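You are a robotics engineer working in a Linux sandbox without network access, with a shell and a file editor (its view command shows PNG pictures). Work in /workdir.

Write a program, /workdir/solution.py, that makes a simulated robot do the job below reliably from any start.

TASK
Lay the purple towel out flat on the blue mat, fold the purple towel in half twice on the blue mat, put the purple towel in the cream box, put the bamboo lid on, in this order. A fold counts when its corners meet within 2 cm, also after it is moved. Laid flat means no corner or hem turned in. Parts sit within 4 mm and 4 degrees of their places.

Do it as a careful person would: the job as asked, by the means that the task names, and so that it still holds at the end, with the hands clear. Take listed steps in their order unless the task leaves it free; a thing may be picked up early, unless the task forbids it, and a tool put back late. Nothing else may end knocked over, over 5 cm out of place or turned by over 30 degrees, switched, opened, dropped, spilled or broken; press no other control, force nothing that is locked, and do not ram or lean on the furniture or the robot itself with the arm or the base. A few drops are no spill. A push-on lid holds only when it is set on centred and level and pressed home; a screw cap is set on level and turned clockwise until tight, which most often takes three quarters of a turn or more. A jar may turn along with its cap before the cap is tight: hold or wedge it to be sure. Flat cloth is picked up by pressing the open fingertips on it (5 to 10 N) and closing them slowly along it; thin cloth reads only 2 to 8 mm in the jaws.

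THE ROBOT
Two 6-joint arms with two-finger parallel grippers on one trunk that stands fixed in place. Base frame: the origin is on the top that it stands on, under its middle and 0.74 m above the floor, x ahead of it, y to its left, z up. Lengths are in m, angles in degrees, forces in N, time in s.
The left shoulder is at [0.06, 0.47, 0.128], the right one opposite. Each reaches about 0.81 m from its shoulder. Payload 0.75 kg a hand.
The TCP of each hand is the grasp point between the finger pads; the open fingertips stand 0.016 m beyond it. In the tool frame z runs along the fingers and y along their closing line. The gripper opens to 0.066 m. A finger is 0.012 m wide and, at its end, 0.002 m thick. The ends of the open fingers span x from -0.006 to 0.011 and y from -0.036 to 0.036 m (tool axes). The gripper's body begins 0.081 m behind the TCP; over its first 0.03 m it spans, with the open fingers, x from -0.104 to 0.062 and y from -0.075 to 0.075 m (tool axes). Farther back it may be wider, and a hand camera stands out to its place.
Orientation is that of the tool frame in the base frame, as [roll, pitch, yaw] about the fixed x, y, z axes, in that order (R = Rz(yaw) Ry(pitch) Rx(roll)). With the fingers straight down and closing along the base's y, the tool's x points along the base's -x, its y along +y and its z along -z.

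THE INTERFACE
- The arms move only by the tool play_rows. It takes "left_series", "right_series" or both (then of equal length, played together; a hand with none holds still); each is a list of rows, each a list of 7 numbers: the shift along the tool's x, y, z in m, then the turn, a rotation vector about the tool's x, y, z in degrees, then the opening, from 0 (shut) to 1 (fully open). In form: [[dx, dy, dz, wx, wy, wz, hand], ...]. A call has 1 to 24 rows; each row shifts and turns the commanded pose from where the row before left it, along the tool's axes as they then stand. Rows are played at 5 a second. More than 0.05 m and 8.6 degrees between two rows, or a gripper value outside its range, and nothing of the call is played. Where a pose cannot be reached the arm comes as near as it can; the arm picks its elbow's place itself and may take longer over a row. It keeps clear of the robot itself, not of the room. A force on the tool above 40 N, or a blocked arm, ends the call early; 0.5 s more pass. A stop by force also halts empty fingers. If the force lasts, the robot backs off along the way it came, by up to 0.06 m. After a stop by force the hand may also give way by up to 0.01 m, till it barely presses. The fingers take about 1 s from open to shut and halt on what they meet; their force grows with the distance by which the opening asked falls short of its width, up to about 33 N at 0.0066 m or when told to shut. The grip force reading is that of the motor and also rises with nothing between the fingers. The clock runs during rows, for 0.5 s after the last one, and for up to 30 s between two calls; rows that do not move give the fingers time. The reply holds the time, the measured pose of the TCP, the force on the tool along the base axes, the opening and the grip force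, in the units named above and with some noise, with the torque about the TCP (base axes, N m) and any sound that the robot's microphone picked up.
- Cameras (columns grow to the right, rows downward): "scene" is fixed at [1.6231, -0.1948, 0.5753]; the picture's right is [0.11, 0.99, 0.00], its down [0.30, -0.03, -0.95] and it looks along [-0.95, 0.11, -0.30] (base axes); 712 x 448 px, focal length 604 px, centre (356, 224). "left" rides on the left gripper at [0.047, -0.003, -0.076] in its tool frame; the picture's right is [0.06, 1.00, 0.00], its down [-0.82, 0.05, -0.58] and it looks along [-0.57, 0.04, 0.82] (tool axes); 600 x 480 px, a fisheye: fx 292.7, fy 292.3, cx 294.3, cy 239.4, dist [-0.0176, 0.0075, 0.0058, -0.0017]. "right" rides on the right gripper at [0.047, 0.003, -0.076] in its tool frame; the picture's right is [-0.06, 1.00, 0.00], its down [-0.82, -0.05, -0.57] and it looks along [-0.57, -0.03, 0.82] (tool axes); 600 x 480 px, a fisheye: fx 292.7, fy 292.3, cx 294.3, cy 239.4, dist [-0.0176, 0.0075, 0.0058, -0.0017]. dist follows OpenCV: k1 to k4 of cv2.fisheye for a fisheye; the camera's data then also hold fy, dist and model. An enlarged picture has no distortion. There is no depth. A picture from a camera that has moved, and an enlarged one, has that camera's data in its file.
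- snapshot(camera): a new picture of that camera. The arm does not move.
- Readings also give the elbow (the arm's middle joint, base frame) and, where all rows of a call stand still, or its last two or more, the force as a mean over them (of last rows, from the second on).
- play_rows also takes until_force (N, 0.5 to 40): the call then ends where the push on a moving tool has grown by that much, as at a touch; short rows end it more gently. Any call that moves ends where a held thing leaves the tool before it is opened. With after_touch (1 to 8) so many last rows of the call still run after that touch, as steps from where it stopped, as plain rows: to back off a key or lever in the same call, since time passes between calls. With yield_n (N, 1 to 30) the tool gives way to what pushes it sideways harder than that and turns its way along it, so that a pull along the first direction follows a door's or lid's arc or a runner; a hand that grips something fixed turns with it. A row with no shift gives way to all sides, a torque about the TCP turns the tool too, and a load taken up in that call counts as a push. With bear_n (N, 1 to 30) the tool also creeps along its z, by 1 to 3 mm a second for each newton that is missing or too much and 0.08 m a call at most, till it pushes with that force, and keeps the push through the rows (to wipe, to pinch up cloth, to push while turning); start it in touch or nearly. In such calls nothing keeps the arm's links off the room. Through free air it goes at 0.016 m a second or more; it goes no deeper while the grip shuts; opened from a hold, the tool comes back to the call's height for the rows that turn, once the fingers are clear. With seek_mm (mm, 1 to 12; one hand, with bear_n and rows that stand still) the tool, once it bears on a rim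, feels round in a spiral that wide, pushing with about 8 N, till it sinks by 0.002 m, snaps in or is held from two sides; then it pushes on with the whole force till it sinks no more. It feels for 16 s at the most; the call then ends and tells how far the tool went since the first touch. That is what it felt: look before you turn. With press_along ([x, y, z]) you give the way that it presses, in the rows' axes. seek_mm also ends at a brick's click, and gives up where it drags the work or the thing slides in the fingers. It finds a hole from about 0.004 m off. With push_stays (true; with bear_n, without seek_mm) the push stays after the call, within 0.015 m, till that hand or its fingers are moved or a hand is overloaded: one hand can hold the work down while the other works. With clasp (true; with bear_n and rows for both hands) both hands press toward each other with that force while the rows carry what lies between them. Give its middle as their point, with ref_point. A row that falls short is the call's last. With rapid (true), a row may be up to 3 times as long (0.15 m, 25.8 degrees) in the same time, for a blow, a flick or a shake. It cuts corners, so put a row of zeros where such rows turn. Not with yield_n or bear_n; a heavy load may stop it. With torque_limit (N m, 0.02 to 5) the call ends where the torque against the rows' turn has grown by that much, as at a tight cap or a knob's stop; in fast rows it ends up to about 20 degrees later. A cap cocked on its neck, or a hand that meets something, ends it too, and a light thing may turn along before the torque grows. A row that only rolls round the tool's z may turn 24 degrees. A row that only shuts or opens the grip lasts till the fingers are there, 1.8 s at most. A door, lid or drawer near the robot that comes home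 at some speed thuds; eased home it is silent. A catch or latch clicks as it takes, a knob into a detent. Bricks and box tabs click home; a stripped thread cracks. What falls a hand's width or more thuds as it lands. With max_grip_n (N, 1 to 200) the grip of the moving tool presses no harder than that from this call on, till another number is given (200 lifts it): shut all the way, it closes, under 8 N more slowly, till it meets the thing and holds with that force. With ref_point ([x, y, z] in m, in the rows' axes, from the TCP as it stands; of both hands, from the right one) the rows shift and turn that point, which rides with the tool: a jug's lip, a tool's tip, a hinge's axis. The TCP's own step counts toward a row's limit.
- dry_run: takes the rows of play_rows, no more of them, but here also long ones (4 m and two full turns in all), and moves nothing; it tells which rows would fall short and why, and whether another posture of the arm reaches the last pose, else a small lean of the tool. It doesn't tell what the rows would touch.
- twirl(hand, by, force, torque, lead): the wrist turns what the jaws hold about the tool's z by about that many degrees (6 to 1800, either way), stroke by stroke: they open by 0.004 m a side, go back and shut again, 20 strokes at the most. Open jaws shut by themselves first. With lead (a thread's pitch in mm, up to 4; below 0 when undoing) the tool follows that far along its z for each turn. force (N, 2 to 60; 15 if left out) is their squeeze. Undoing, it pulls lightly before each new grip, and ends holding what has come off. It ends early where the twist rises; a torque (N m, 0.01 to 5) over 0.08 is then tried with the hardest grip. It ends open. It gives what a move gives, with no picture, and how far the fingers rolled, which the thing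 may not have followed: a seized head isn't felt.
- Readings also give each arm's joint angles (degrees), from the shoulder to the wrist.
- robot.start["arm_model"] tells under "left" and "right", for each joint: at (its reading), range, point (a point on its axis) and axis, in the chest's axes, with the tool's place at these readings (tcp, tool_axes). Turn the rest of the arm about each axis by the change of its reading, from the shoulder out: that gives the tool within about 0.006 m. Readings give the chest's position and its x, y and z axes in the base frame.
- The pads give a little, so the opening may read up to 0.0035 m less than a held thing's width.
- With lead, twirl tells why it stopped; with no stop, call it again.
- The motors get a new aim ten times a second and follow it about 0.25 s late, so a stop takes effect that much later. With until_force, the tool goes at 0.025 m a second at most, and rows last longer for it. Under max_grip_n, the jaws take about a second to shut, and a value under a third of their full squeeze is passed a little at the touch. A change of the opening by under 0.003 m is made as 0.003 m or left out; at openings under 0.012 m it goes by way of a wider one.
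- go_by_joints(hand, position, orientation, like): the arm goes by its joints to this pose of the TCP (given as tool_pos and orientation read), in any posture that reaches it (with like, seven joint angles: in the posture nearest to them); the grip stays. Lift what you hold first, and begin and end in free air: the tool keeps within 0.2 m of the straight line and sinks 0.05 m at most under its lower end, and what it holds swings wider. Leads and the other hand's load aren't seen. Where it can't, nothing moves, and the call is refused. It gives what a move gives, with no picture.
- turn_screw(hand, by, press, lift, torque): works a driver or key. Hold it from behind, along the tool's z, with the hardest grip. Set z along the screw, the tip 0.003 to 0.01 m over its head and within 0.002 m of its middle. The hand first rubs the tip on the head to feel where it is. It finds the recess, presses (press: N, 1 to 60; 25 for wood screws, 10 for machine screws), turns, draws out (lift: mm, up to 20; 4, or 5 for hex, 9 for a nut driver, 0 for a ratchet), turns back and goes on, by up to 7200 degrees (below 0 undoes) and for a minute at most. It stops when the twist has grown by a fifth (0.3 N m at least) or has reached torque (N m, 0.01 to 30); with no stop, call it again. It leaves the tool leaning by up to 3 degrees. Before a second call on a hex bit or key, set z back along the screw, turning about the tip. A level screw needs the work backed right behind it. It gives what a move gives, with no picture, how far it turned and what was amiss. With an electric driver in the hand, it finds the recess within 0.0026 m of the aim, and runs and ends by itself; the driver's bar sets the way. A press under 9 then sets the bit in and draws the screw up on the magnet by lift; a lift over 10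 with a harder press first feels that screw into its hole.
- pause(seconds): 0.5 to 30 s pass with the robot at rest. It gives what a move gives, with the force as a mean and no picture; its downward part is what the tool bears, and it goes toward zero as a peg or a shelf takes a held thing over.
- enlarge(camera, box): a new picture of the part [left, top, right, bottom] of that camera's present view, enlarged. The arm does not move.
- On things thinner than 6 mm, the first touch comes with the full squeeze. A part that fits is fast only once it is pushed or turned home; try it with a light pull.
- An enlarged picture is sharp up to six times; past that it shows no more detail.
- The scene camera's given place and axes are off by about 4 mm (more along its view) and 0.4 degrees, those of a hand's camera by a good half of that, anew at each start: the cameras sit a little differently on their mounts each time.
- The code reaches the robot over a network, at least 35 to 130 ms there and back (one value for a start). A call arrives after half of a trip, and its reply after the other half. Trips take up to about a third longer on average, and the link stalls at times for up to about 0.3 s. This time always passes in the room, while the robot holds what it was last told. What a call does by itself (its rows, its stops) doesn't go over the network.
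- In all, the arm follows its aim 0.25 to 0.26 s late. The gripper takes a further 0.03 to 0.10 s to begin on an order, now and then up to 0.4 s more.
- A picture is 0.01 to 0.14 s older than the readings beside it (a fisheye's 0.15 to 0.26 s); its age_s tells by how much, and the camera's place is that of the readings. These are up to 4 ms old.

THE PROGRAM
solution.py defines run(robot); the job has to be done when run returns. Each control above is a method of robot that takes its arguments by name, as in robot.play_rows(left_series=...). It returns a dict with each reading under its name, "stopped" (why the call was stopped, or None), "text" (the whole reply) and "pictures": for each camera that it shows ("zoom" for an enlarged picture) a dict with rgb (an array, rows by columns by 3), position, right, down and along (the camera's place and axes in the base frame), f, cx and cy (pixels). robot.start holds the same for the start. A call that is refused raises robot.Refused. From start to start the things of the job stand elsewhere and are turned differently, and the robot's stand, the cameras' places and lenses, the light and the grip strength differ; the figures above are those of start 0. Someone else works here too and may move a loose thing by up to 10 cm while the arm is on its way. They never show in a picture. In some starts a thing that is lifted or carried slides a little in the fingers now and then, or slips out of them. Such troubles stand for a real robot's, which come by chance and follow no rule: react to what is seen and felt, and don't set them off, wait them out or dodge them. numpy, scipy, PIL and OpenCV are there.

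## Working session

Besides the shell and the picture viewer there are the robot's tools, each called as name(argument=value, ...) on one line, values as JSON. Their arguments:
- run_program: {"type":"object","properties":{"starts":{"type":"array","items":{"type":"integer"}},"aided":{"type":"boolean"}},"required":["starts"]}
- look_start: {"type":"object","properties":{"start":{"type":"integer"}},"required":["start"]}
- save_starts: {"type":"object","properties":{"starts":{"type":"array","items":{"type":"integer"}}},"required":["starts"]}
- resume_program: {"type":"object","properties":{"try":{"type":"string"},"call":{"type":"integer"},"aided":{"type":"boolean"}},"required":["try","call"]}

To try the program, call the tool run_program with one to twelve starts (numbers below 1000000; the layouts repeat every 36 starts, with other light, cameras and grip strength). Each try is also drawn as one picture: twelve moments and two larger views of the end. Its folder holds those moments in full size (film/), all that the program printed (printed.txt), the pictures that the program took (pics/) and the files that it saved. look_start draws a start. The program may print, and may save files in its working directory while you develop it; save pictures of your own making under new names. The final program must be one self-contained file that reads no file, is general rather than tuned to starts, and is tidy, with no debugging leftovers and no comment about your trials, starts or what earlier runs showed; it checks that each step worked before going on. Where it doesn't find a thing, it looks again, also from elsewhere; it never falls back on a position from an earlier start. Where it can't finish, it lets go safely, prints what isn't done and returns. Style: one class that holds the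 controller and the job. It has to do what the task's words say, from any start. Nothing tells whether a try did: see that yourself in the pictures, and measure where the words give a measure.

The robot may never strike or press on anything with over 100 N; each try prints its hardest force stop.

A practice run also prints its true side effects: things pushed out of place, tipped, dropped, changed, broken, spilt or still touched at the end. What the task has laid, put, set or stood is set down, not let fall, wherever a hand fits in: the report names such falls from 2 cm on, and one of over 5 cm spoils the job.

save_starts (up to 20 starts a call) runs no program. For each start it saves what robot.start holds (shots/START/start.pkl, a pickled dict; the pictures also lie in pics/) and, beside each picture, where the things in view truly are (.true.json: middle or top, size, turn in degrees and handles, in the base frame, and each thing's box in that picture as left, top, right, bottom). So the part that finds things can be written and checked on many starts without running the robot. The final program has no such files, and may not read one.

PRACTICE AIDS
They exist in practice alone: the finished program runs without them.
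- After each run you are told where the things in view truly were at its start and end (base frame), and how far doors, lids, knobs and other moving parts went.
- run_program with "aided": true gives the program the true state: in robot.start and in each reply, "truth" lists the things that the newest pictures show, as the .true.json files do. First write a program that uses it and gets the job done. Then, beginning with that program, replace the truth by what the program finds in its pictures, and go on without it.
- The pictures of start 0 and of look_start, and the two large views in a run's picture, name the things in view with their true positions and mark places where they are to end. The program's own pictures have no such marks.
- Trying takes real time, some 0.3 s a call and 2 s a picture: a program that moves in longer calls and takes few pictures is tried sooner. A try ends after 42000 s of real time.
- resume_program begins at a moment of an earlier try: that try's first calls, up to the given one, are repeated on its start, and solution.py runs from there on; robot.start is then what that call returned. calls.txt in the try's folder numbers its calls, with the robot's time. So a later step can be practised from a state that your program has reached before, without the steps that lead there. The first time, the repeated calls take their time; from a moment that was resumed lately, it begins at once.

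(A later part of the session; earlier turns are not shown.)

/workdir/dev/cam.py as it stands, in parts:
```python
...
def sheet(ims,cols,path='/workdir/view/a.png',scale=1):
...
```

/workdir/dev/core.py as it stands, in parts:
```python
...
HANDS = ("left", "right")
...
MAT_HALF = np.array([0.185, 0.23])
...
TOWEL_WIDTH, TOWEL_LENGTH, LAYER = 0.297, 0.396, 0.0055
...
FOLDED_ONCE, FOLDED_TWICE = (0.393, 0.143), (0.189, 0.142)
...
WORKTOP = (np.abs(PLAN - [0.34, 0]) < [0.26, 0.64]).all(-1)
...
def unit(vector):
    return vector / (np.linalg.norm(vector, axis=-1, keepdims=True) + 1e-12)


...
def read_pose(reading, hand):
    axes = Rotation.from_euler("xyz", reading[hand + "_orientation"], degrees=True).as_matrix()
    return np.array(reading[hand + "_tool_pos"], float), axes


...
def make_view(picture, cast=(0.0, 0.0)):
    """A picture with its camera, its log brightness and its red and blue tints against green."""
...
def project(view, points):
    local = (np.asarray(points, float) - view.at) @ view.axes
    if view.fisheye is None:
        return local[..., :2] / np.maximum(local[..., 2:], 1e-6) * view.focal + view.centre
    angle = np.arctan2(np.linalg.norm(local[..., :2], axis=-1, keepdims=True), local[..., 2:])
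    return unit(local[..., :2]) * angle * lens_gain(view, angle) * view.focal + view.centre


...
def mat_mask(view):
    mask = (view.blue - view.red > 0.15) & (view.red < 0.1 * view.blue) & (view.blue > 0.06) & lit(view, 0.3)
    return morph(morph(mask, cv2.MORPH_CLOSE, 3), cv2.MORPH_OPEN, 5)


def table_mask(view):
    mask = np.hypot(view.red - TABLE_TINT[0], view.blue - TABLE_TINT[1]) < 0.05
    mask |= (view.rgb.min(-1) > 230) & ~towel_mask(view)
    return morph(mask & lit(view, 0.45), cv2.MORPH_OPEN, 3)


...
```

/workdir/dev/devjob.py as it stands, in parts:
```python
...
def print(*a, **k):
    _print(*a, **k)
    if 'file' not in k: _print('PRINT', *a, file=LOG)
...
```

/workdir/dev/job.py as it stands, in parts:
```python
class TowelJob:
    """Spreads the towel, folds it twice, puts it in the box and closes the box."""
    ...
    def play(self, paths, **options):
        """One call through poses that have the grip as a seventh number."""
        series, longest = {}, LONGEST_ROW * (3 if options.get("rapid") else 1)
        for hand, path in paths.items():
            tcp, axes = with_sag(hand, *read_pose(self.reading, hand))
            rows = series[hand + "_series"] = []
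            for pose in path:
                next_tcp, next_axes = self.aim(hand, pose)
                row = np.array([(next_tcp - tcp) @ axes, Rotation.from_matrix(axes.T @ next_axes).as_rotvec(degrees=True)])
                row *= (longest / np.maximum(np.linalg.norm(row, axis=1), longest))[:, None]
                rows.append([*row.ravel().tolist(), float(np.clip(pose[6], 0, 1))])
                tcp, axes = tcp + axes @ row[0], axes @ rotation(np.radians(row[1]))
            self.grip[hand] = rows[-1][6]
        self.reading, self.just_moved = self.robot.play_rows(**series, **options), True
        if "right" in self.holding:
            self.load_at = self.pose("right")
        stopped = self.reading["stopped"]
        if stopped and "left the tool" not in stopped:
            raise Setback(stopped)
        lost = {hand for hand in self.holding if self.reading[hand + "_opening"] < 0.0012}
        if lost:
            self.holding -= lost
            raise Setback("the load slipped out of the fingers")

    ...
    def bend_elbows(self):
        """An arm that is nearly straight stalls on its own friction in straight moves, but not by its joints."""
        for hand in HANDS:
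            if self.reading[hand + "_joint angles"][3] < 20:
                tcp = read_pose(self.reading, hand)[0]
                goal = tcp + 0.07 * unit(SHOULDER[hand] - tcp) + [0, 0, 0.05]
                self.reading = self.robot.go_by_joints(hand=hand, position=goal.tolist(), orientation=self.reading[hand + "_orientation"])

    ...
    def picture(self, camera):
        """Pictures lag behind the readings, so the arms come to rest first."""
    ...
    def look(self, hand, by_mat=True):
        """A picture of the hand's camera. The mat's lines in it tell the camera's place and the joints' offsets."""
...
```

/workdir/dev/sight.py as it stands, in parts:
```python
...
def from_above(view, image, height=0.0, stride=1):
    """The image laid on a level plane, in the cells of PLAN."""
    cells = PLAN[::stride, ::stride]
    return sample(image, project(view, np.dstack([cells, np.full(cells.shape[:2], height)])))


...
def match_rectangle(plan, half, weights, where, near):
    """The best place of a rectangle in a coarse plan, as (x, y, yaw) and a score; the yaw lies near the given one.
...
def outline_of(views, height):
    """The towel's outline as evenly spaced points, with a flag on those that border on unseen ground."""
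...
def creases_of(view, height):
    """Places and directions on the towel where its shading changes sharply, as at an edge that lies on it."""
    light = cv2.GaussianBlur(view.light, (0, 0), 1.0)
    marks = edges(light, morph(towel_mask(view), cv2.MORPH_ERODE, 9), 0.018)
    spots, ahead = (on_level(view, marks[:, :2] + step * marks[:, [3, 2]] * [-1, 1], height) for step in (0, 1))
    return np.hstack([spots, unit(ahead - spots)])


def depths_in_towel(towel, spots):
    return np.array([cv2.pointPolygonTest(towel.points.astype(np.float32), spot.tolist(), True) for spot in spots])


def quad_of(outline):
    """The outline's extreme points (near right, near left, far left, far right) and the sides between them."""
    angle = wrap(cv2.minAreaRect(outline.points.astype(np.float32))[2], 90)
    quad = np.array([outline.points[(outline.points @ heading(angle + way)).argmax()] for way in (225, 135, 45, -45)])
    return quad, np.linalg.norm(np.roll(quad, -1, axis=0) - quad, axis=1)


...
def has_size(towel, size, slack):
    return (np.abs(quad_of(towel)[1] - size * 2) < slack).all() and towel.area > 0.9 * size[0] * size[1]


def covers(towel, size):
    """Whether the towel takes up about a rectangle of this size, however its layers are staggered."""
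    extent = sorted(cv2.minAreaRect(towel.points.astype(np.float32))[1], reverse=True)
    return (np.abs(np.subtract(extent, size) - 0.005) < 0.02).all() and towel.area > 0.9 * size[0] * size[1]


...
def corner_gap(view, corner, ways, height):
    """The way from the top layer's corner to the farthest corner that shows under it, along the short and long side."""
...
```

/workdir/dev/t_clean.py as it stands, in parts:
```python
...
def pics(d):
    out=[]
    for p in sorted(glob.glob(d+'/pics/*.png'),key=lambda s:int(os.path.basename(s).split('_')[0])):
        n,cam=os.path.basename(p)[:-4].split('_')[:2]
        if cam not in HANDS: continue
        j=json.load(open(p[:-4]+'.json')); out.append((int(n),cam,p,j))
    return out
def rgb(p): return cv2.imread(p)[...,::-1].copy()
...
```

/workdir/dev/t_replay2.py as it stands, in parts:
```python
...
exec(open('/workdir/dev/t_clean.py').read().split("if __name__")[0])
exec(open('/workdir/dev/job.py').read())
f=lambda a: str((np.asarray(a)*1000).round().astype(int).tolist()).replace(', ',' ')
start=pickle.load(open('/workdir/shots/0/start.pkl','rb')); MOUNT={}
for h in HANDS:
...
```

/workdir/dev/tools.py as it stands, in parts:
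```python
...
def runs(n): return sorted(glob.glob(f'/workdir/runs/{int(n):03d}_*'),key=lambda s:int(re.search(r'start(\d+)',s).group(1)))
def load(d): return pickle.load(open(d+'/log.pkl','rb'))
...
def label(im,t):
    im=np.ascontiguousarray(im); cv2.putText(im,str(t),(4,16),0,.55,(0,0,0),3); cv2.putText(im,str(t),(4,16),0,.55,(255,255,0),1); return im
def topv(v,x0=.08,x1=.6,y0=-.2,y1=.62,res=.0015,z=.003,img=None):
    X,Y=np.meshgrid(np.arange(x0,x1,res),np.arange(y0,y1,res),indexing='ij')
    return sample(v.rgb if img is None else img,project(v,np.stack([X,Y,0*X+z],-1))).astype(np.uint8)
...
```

run_program(starts=[148,155,162,169])

```text
start 148: the program ran to its end; ended at 2040 s after 1363 calls; force stops 0; side effects: none; picture: runs/120_start148/film.png
truly, at the start (base frame, m): purple towel middle [0.405, 0.376, 0.025], its own corners [[0.391, 0.3, 0.003], [0.507, 0.388, 0.012], [0.3, 0.451, 0.003], [0.422, 0.284, 0.046]], 21% lying open; blue mat top [0.385, 0.055, 0.0], turned 90.0 degrees; cream box top [0.357, -0.284, 0.005], turned 78.0 degrees; cream box middle [0.357, -0.284, 0.028], turned 78.0 degrees; bamboo lid middle [0.386, -0.536, 0.017], turned 90.0 degrees
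truly, at the end (base frame, m): purple towel middle [0.354, -0.276, 0.02], its own corners [[0.421, -0.37, 0.015], [0.408, -0.368, 0.01], [0.437, -0.35, 0.016], [0.415, -0.368, 0.03]], 25% lying open; blue mat top [0.385, 0.055, 0.0], turned 90.0 degrees; cream box top [0.36, -0.276, 0.005], turned 76.0 degrees; cream box middle [0.36, -0.276, 0.028], turned 76.0 degrees; bamboo lid middle [0.361, -0.275, 0.065], turned 76.0 degrees; lamp tube board middle [0.245, -0.36, -0.183], turned 90.0 degrees
Trying again: the towel did not hang by a corner.
Trying again: the load slipped out of the fingers.
Trying again: the towel is not where it was.
Trying again: the folds came apart in the box.
Trying again: the towel is not where it was.
Trying again: the towel did not hang by a corner.
Trying again: the load slipped out of the fingers.
Trying again: the towel did not hang by a corner.
Trying again: the load slipped out of the fingers.
Trying again: the towel did not hang by a corner.
Trying again: the load slipped out of the fingers.
The job is done.

start 155: the program ran to its end; ended at 2788 s after 1960 calls; force stops 0; side effects: none; picture: runs/120_start155/film.png
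truly, at the start (base frame, m): purple towel middle [0.387, 0.38, 0.024], its own corners [[0.365, 0.303, 0.003], [0.489, 0.385, 0.012], [0.289, 0.466, 0.003], [0.375, 0.287, 0.039]], 22% lying open; blue mat top [0.385, 0.055, 0.0], turned 90.0 degrees; cream box top [0.378, -0.266, 0.005], turned 78.0 degrees; cream box middle [0.378, -0.266, 0.028], turned 78.0 degrees; bamboo lid middle [0.325, -0.509, 0.017], turned 87.0 degrees; mirror pan middle [0.319, 0.25, -0.172], turned 90.0 degrees; tube lamp body middle [0.245, -0.055, -0.144], turned 90.0 degrees; lamp cover board middle [0.245, 0.25, -0.187], turned 90.0 degrees
truly, at the end (base frame, m): purple towel middle [0.277, -0.288, 0.022], its own corners [[0.32, -0.371, 0.028], [0.331, -0.366, 0.046], [0.347, -0.367, 0.041], [0.331, -0.368, 0.032]], 24% lying open; blue mat top [0.385, 0.055, 0.0], turned 90.0 degrees; cream box top [0.279, -0.278, 0.005], turned 80.0 degrees; cream box middle [0.279, -0.278, 0.028], turned 80.0 degrees; bamboo lid middle [0.28, -0.278, 0.065], turned 80.0 degrees; plug-in lamp tube middle [0.292, -0.355, -0.177], turned 90.0 degrees; plug-in lamp tube middle [0.292, -0.41, -0.177], turned 90.0 degrees; plug-in lamp tube middle [0.292, -0.3, -0.177], turned 90.0 degrees; plug-in lamp tube middle [0.292, -0.465, -0.177], turned 90.0 degrees; lamp tube board middle [0.245, -0.36, -0.183], turned 90.0 degrees
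Trying again: the towel did not hang by a corner.
Trying again: the towel did not hang by a corner.
Trying again: the load slipped out of the fingers.
Trying again: the towel did not hang by a corner.
Trying again: the load slipped out of the fingers.
Trying again: the folds came apart in the box.
Trying again: the load slipped out of the fingers.
The job is done.

start 162: the program ran to its end; ended at 250 s after 192 calls; force stops 0; side effects: none; picture: runs/120_start162/film.png
truly, at the start (base frame, m): purple towel middle [0.403, 0.353, 0.026], its own corners [[0.406, 0.274, 0.003], [0.497, 0.401, 0.008], [0.322, 0.37, 0.005], [0.464, 0.279, 0.039]], 22% lying open; blue mat top [0.385, 0.055, 0.0], turned 90.0 degrees; cream box top [0.379, -0.269, 0.005], turned 84.0 degrees; cream box middle [0.379, -0.269, 0.028], turned 84.0 degrees; bamboo lid middle [0.385, -0.528, 0.017], turned 97.0 degrees
truly, at the end (base frame, m): purple towel middle [0.375, -0.274, 0.019], its own corners [[0.454, -0.349, 0.029], [0.463, -0.352, 0.037], [0.448, -0.348, 0.04], [0.461, -0.34, 0.011]], 25% lying open; blue mat top [0.385, 0.055, 0.0], turned 90.0 degrees; cream box top [0.384, -0.264, 0.005], turned 82.0 degrees; cream box middle [0.384, -0.264, 0.028], turned 82.0 degrees; bamboo lid middle [0.385, -0.263, 0.065], turned 82.0 degrees; lamp tube board middle [0.245, -0.36, -0.183], turned 90.0 degrees
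The job is done.

start 169: the program ran to its end; ended at 299 s after 232 calls; force stops 0; side effects: none; picture: runs/120_start169/film.png
truly, at the start (base frame, m): purple towel middle [0.342, 0.489, 0.027], its own corners [[0.33, 0.411, 0.003], [0.447, 0.499, 0.01], [0.238, 0.557, 0.003], [0.36, 0.391, 0.04]], 23% lying open; blue mat top [0.385, 0.155, 0.0], turned 90.0 degrees; cream box top [0.355, -0.169, 0.005], turned 89.0 degrees; cream box middle [0.355, -0.169, 0.028], turned 89.0 degrees; bamboo lid middle [0.385, -0.437, 0.017], turned 85.0 degrees
truly, at the end (base frame, m): purple towel middle [0.369, -0.172, 0.019], its own corners [[0.448, -0.249, 0.017], [0.454, -0.24, 0.024], [0.443, -0.244, 0.037], [0.451, -0.252, 0.008]], 26% lying open; blue mat top [0.385, 0.155, 0.0], turned 90.0 degrees; cream box top [0.36, -0.168, 0.005], turned 89.0 degrees; cream box middle [0.36, -0.168, 0.028], turned 89.0 degrees; bamboo lid middle [0.361, -0.167, 0.065], turned 89.0 degrees; plug-in lamp tube middle [0.292, -0.365, -0.177], turned 90.0 degrees; plug-in lamp tube middle [0.292, -0.31, -0.177], turned 90.0 degrees; plug-in lamp tube middle [0.292, -0.255, -0.177], turned 90.0 degrees
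Trying again: the lid is not where it was.
The job is done.
```

```bash
cd /workdir/runs; for s in 148 155 162 169; do ls 120_start$s/pics | wc -l; done; head -30 120_start148/calls.txt | cut -c1-200; cat /workdir/dev/t_clean.py
```

```text
748
1072
120
144
1 0.1 s snapshot
2 4.3 s play_rows
3 5.4 s pause
4 5.5 s snapshot
5 5.7 s snapshot
6 8.0 s play_rows
7 9.0 s pause
8 9.1 s snapshot
9 10.7 s play_rows
10 11.8 s pause
11 11.9 s snapshot
12 12.2 s snapshot
13 12.3 s snapshot
14 14.1 s play_rows
15 15.2 s pause
16 15.3 s snapshot
17 17.4 s play_rows
18 18.5 s pause
19 18.6 s snapshot
20 21.5 s play_rows
21 22.6 s pause
22 22.7 s snapshot
23 23.8 s play_rows
24 24.6 s play_rows
25 27.8 s play_rows
26 28.8 s play_rows
27 34.2 s play_rows
28 35.3 s pause
29 35.4 s snapshot
30 38.6 s play_rows
exec(open('/workdir/dev/tools.py').read())
import json
def pics(d):
    out=[]
    for p in sorted(glob.glob(d+'/pics/*.png'),key=lambda s:int(os.path.basename(s).split('_')[0])):
        n,cam=os.path.basename(p)[:-4].split('_')[:2]
        if cam not in HANDS: continue
        j=json.load(open(p[:-4]+'.json')); out.append((int(n),cam,p,j))
    return out
def rgb(p): return cv2.imread(p)[...,::-1].copy()
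if __name__=='__main__':
  for d in runs(sys.argv[1]):
    print(d); print(' '.join(f"{n}{c[0]}:{j['position'][2]:.2f}" for n,c,p,j in pics(d)))
```

View /workdir/runs/120_start155/film.png

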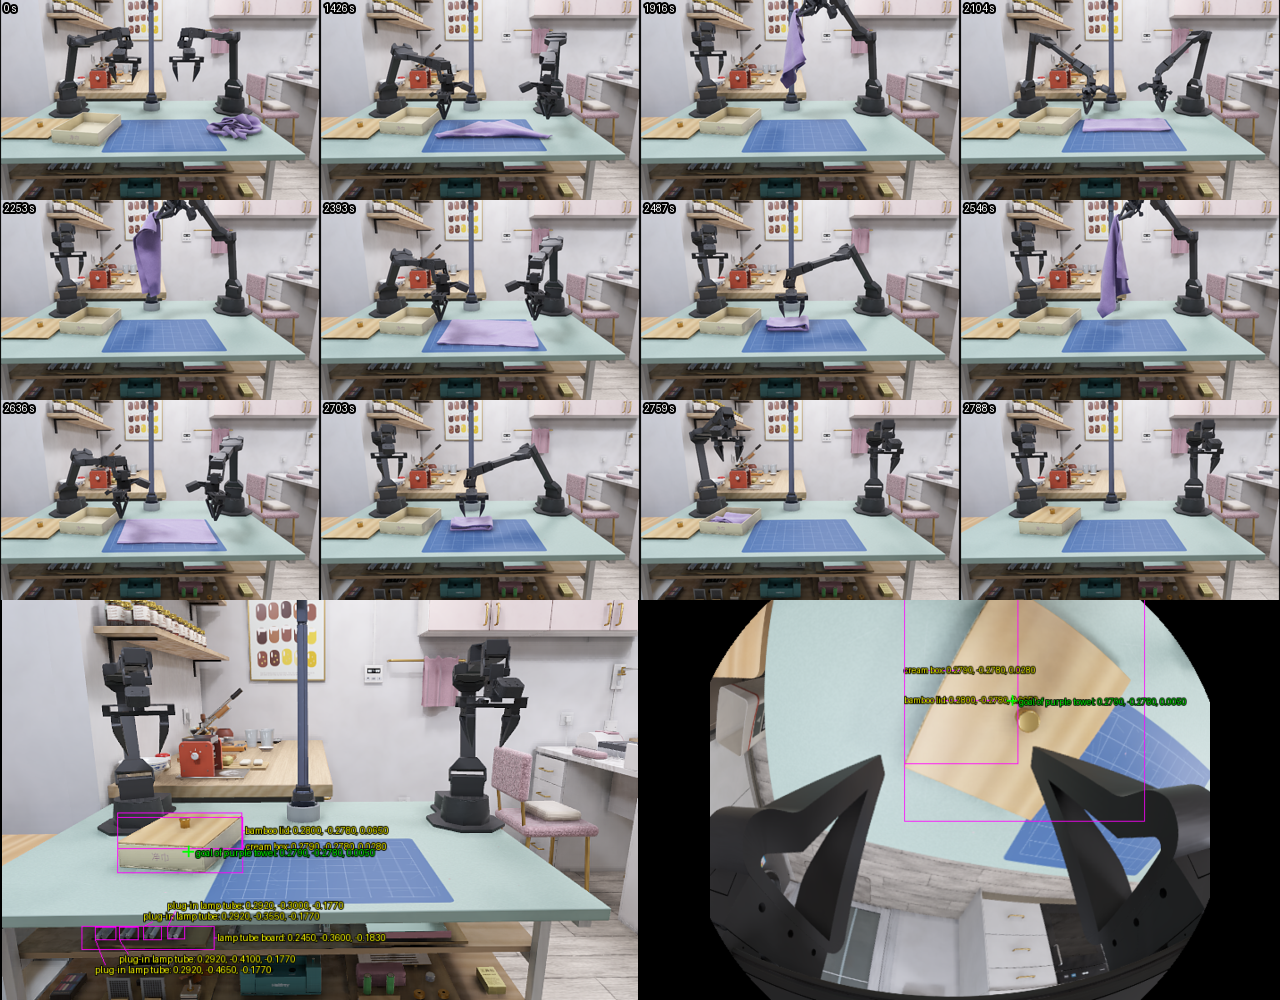

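```bash
cd /workdir/dev; cat tools.py; python - <<'EOF'
import re
for s in (148,155):
    L=[l.split() for l in open(f'/workdir/runs/120_start{s}/calls.txt')]
    print(s,len(L),set(l[3] for l in L if len(l)>3))
EOF
cat ../runs/120_start155/pics/$(ls ../runs/120_start155/pics | grep json | sed -n 10p) | head -c 900
```

```text
exec(open('/workdir/dev/core.py').read())
exec('def sheet'+open('/workdir/dev/cam.py').read().split('def sheet')[1])
import pickle,glob,os,re,sys,time
np.set_printoptions(precision=4,suppress=True,linewidth=200)
def runs(n): return sorted(glob.glob(f'/workdir/runs/{int(n):03d}_*'),key=lambda s:int(re.search(r'start(\d+)',s).group(1)))
def load(d): return pickle.load(open(d+'/log.pkl','rb'))
def toview(e):
    pic=dict(rgb=e['rgb'],position=e['at'],right=e['axes'][:,0],down=e['axes'][:,1],along=e['axes'][:,2],f=e['focal'][0],fy=e['focal'][1],cx=e['centre'][0],cy=e['centre'][1])
    if e['fisheye'] is not None: pic.update(model='fisheye',dist=e['fisheye'])
    return make_view(pic,e['cast'])
def label(im,t):
    im=np.ascontiguousarray(im); cv2.putText(im,str(t),(4,16),0,.55,(0,0,0),3); cv2.putText(im,str(t),(4,16),0,.55,(255,255,0),1); return im
def topv(v,x0=.08,x1=.6,y0=-.2,y1=.62,res=.0015,z=.003,img=None):
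    X,Y=np.meshgrid(np.arange(x0,x1,res),np.arange(y0,y1,res),indexing='ij')
    return sample(v.rgb if img is None else img,project(v,np.stack([X,Y,0*X+z],-1))).astype(np.uint8)
def crop(v,c=(.33,.2,.15),half=.36,size=(400,300)):
    q=project(v,np.array(c)); s=half*v.focal[0]/np.linalg.norm(v.at-c)
    k=size[0]/(2*s); M=np.array([[k,0,size[0]/2-k*q[0]],[0,k,size[1]/2-k*q[1]]])
    return cv2.warpAffine(v.rgb,M,size,flags=cv2.INTER_CUBIC)
def tcorners(e):
    t=[t for t in (e['truth'] or []) if t['name']=='purple towel']
    return np.array(t[0]['own_corners']) if t else None
exec(open('/workdir/dev/sight.py').read())
def L(n,s): return load(f'/workdir/runs/{n:03d}_start{s}')
def tr(e,name):
    t=[t for t in (e['truth'] or []) if t['name']==name]
    return t[-1] if t else None
def show(V,idx,cols=3,size=None):
    sheet([label(V[i]['rgb'].copy() if size is None else cv2.resize(V[i]['rgb'],size,interpolation=cv2.INTER_AREA),f"{i} {V[i]['name']} {V[i].get('step','')}") for i in idx],cols)
def draw(v,pose,half=CASE_HALF,im=None,col=(255,0,0)):
    im=v.rgb.copy() if im is None else im
    t=np.linspace(-1,1,33); o=np.ones_like(t)
    P=np.concatenate([np.stack(p,-1) for p in ((o,t),(-o,t),(t,o),(t,-o))])*half
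    for q in project(v,pose[:3]+P@axes_of(pose)[:,:2].T): cv2.circle(im,(int(round(q[0])),int(round(q[1]))),1,col,-1)
    return im
148 1363 {'play_rows', 'snapshot', 'pause'}
155 1960 {'play_rows', 'snapshot', 'pause'}
{"position": [0.3117, -0.2514, 0.4022], "right": [0.2155, 0.9764, 0.0107], "down": [0.782, -0.1792, 0.5969], "along": [0.5847, -0.1204, -0.8022], "f": 292.7, "cx": 294.3, "cy": 239.4, "fy": 292.3, "dist": [-0.0176, 0.0075, 0.0058, -0.0017], "model": "fisheye", "age_s": 0.199}
```

```bash
cd /workdir/dev; cat > t_sv.py <<'EOF'
exec(open('/workdir/dev/t_clean.py').read().split("if __name__")[0])
d=f'/workdir/runs/{sys.argv[1]}'; T={int(l.split()[0]):float(l.split()[1]) for l in open(d+'/calls.txt')}
P=pics(d); ims=[]
lo,hi=float(sys.argv[2]),float(sys.argv[3])
allp=sorted(glob.glob(d+'/pics/*.png'),key=lambda s:int(os.path.basename(s).split('_')[0]))
snaps=[int(l.split()[0]) for l in open(d+'/calls.txt') if 'snapshot' in l]
print(len(allp),len(snaps),[os.path.basename(p) for p in allp[:12]],snaps[:12])
EOF
python t_sv.py 120_start155 0 3000
```

```text
536 533 ['000_scene.png', '000_left.png', '000_right.png', '001_scene.png', '004_left.png', '005_right.png', '009_right.png', '012_right.png', '013_scene.png', '021_right.png', '024_right.png', '025_scene.png'] [1, 4, 5, 8, 11, 12, 18, 21, 22, 23, 26, 29]
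```

```bash
cd /workdir/dev; cat > t_sv.py <<'EOF'
exec(open('/workdir/dev/t_clean.py').read().split("if __name__")[0])
def allpics(d):
    T={int(l.split()[0]):float(l.split()[1]) for l in open(d+'/calls.txt')}
    allp=sorted(glob.glob(d+'/pics/*.png'),key=lambda s:int(os.path.basename(s).split('_')[0]))[3:]
    snaps=[int(l.split()[0]) for l in open(d+'/calls.txt') if 'snapshot' in l]
    return [(n,T[n],os.path.basename(p)[:-4].split('_')[1],p,json.load(open(p[:-4]+'.json'))) for n,p in zip(snaps,allp)]
if __name__=='__main__':
    d=f'/workdir/runs/{sys.argv[1]}'; A=allpics(d); ims=[]; lo,hi=float(sys.argv[2]),float(sys.argv[3])
    for i,(n,t,cam,p,j) in enumerate(A[:-2]):
        if not lo<=t<hi or cam=='scene' or A[i-1][2]!='scene' or j['position'][2]<0.33: continue
        if cam=='right' and j['position'][1]<-0.1: tag='box'
        else: tag=''
        v=make_view(j|{'rgb':rgb(p)})
        im=topv(v,.1,.6,-.4 if tag else -.2,.2 if tag else .4,.0033)
        if cam=='left' and A[i+1][2]=='right':
            u=make_view(A[i+1][4]|{'rgb':rgb(A[i+1][3])}); im2=topv(u,.1,.6,-.2,.4,.0033); im[:,:im.shape[1]*2//5]=im2[:,:im.shape[1]*2//5]
        ims.append(label(im[:152,:182],f'{t:.0f} #{n} {tag}'))
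    print(len(ims)); sheet(ims,9)
EOF
python t_sv.py 120_start155 0 3000
```

```text
80
```

View /workdir/view/a.png

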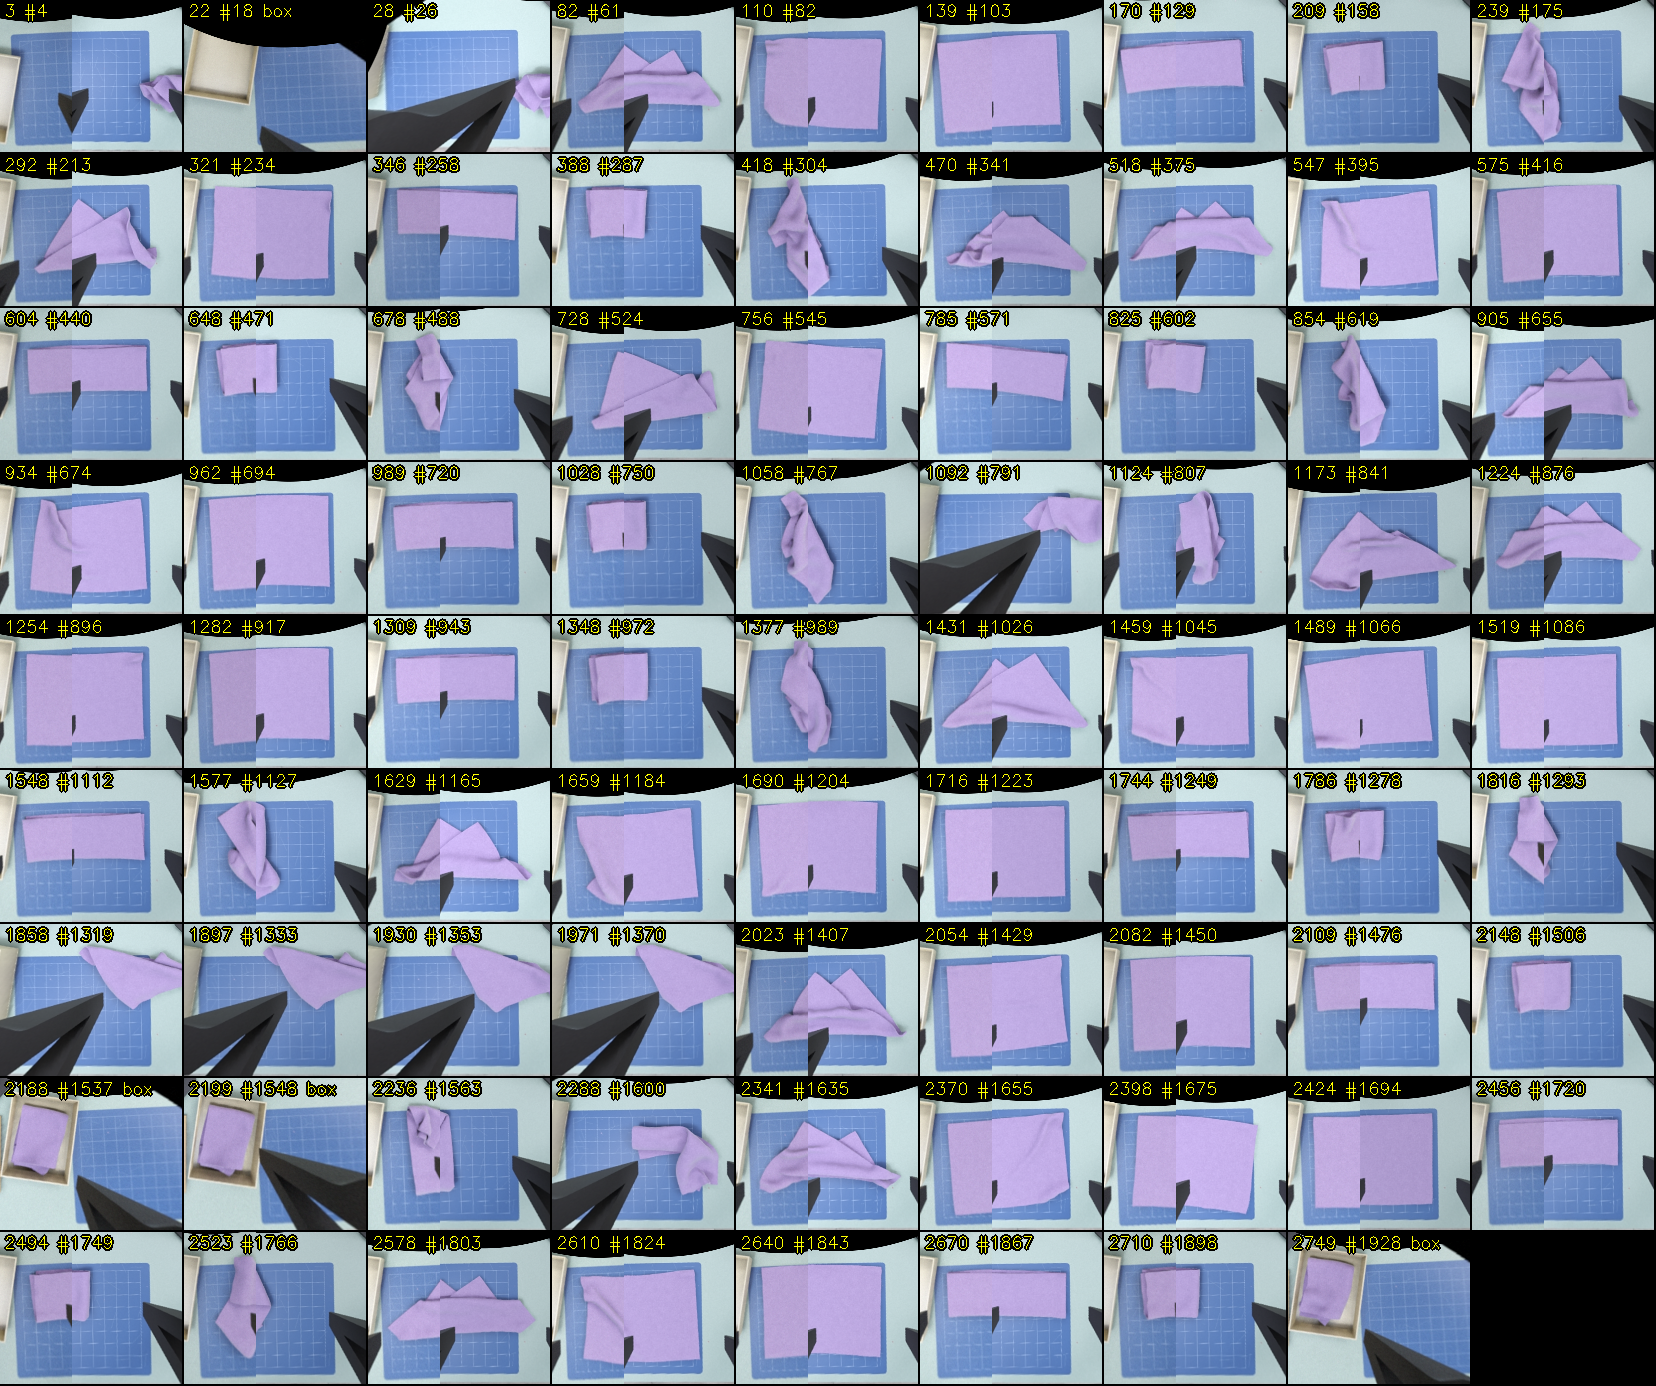

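```bash
cd /workdir/dev; cat > t_r2.py <<'EOF'
"""Fast replay of fold-2 and in-box checks of clean runs."""
exec(open('/workdir/dev/t_sv.py').read().split("\nif __name__=='__main__':\n    d=")[0])
exec(open('/workdir/dev/job.py').read())
f=lambda a: str((np.asarray(a)*1000).round().astype(int).tolist()).replace(', ',' ')
start=pickle.load(open('/workdir/shots/0/start.pkl','rb')); MOUNT={}
for h in HANDS:
    tcp,axes=read_pose(start,h); v=make_view(start['pictures'][h]); MOUNT[h]=((v.at-tcp)@axes,axes.T@v.axes)
class R:
    start={}; Refused=Exception
    def snapshot(s,camera): return {'pictures':{camera:s.pic}}
class Rep:
    def __init__(s,d):
        s.A=allpics(d); s.r=R(); s.j=TowelJob(s.r); n,t,c,p,js=s.A[0]; s.r.pic=js|{'rgb':rgb(p)}; view=s.j.picture('scene')
        s.j.mat,_=match_rectangle(from_above(view, mat_mask(view).astype(np.float32) - table_mask(view), 0.0, 2), MAT_HALF, (0.2, 0.4, -0.4), WORKTOP, 0.0)
        s.c={}
        for i in range(1,8):
            if s.A[i][2]!='scene': s.v(i)
    def v(s,i):
        if i not in s.c:
            n,t,h,p,js=s.A[i]; s.r.pic=js|{'rgb':rgb(p)}; v=make_view(s.r.pic); axes=v.axes@MOUNT[h][1].T; tcp=v.at-axes@MOUNT[h][0]
            s.j.reading={h+'_tool_pos':tcp,h+'_orientation':Rotation.from_matrix(axes).as_euler('xyz',degrees=True),h+'_opening':0.066 if v.at[2]>0.33 else 0}
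            s.c[i]=s.j.look(h)
        return s.c[i]
def check(towel,v,index,folds):
    quad=quad_of(towel)[0]; sides=np.array(sorted(quad[[index-1,index-3]]-quad[index],key=np.linalg.norm))
    try: return corner_gap(v,quad[index],unit(sides),LAYER*2**folds),np.linalg.norm(sides,axis=1)
    except Setback: return np.zeros(2),np.zeros(2)
if __name__=='__main__':
  ims=[]
  for name in sys.argv[1:]:
    d='/workdir/runs/'+name; P=Rep(d); A=P.A; s=name.split('start')[1]; z=lambda i:A[i][4]['position'][2]; out=[]
    for i,(n,t,h,p,js) in enumerate(A[:-1]):
        if h!='right' or z(i)<0.33 or i<8: continue
        k=i-1
        pair=A[k][2]=='left' and z(k)>0.33
        if pair:
            k-=1
            while A[k][2]=='scene': k-=1
            if not(A[k][2]=='left' and 0.19<z(k)<0.235 and A[k-1][2]=='left' and z(k-1)<0.2): continue
            vs=[P.v(i-1),P.v(i)]; tw=outline_of(vs,4*LAYER); tw.creases=max((creases_of(u,4*LAYER) for u in vs),key=len)
            close=A[i+1][2]=='right' and 0.18<z(i+1)<0.24
            g,L_=check(tw,P.v(i+1),0,2) if close else (np.zeros(2),np.zeros(2))
            print(s,f'{t:.0f}',' F2',f(quad_of(tw)[1]),'size',has_size(tw,FOLDED_TWICE,0.016),'inner',np.sum(depths_in_towel(tw, tw.creases[:, :2]) > 0.03),'close',close,'gap',f(g),f(np.linalg.norm(g)),'hidden',f(2*L_[1]-g[1]-0.362),'area',round(tw.area,4),'open',flush=True)
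            u=P.v(i+1) if close else vs[1]; c=quad_of(tw)[0]; q=project(u,[*(c[0] if close else c.mean(0)),0.02]).astype(int); x,y=np.clip(q[0]-150,0,300),np.clip(q[1]-130,0,255)
            ims.append(label(u.rgb[y:y+225,x:x+300].copy(),f'{s} {t:.0f} F2')); out.append(('F2',t,tw,vs,u if close else None))
        elif js['position'][1]<-0.1 and A[i-1][2]=='scene' and A[i-2][2]=='scene' and A[i-3][2]=='right' and z(i-3)<0.2:
            tw=outline_of([P.v(i)],0.004+4*LAYER); k=i+1
            while A[k][2]=='scene' or z(k)>0.33 and k<i+3: k+=1
            close=0.18<z(k)<0.24 and k<=i+3
            if tw is None: continue
            g,L_=check(tw,P.v(k),3,2) if close else (np.zeros(2),np.zeros(2))
            print(s,f'{t:.0f}','  BOX',f(quad_of(tw)[1]),'covers',covers(tw,FOLDED_TWICE),'gap',f(g),f(np.linalg.norm(g)),flush=True)
            u=P.v(k) if close else P.v(i); q=project(u,[*quad_of(tw)[0][3],0.02]).astype(int); x,y=np.clip(q[0]-150,0,300),np.clip(q[1]-130,0,255)
            ims.append(label(u.rgb[y:y+225,x:x+300].copy(),f'{s} {t:.0f} BOX')); out.append(('BOX',t,tw,[P.v(i)],u if close else None))
    pickle.dump(out,open(f'/tmp/r2_{s}.pkl','wb'))
  sheet(ims,5)
EOF
time python t_r2.py 120_start155 120_start148 120_start162 120_start169
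```

```text
155 209  F2 [195 141 188 140] size True inner 0 close True gap [0 7] 7 hidden 20 area 0.0287 open
155 389  F2 [200 143 186 142] size True inner 0 close True gap [-2 11] 11 hidden 27 area 0.0293 open
155 648  F2 [199 147 182 137] size True inner 0 close True gap [-5 13] 14 hidden 24 area 0.0295 open
155 825  F2 [188 139 181 147] size True inner 0 close True gap [8 19] 20 hidden -4 area 0.0279 open
155 1028  F2 [198 143 186 143] size True inner 0 close True gap [-3 6] 7 hidden 27 area 0.0296 open
155 1348  F2 [195 140 192 128] size True inner 0 close True gap [-3 20] 20 hidden 7 area 0.0282 open
155 1786  F2 [192 149 174 142] size True inner 68 close False gap [0 0] 0 hidden -362 area 0.0281 open
155 2148  F2 [189 138 177 150] size True inner 0 close True gap [5 10] 11 hidden 5 area 0.0288 open
155 2188   BOX [143 194 110 182] covers True gap [-3 32] 33
155 2494  F2 [196 142 180 144] size True inner 0 close True gap [9 -11] 14 hidden 41 area 0.0292 open
155 2710  F2 [185 141 178 151] size True inner 0 close True gap [-5 13] 14 hidden -5 area 0.029 open
155 2749   BOX [141 168 124 179] covers True gap [-4 19] 20
148 230  F2 [200 144 184 143] size True inner 0 close True gap [-3 12] 12 hidden 26 area 0.0276 open
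148 577  F2 [190 143 182 139] size True inner 0 close True gap [-9 10] 14 hidden 8 area 0.0273 open
148 618   BOX [141 198 125 175] covers True gap [-10 30] 32
148 1195  F2 [198 143 190 144] size True inner 0 close True gap [-5 11] 12 hidden 23 area 0.0282 open
148 1603  F2 [201 140 188 140] size True inner 0 close True gap [-2 13] 13 hidden 28 area 0.0274 open
148 1955  F2 [193 139 179 143] size True inner 0 close True gap [-3 12] 12 hidden 13 area 0.0271 open
148 1996   BOX [143 175 139 178] covers True gap [0 11] 11
162 167  F2 [193 143 183 142] size True inner 0 close True gap [3 17] 18 hidden 8 area 0.0288 open
162 207   BOX [141 166 137 200] covers True gap [-3 18] 18
169 235   BOX [143 176 145 179] covers True gap [8 15] 17
real	0m12.880s
user	0m11.949s
sys	0m0.957s
```

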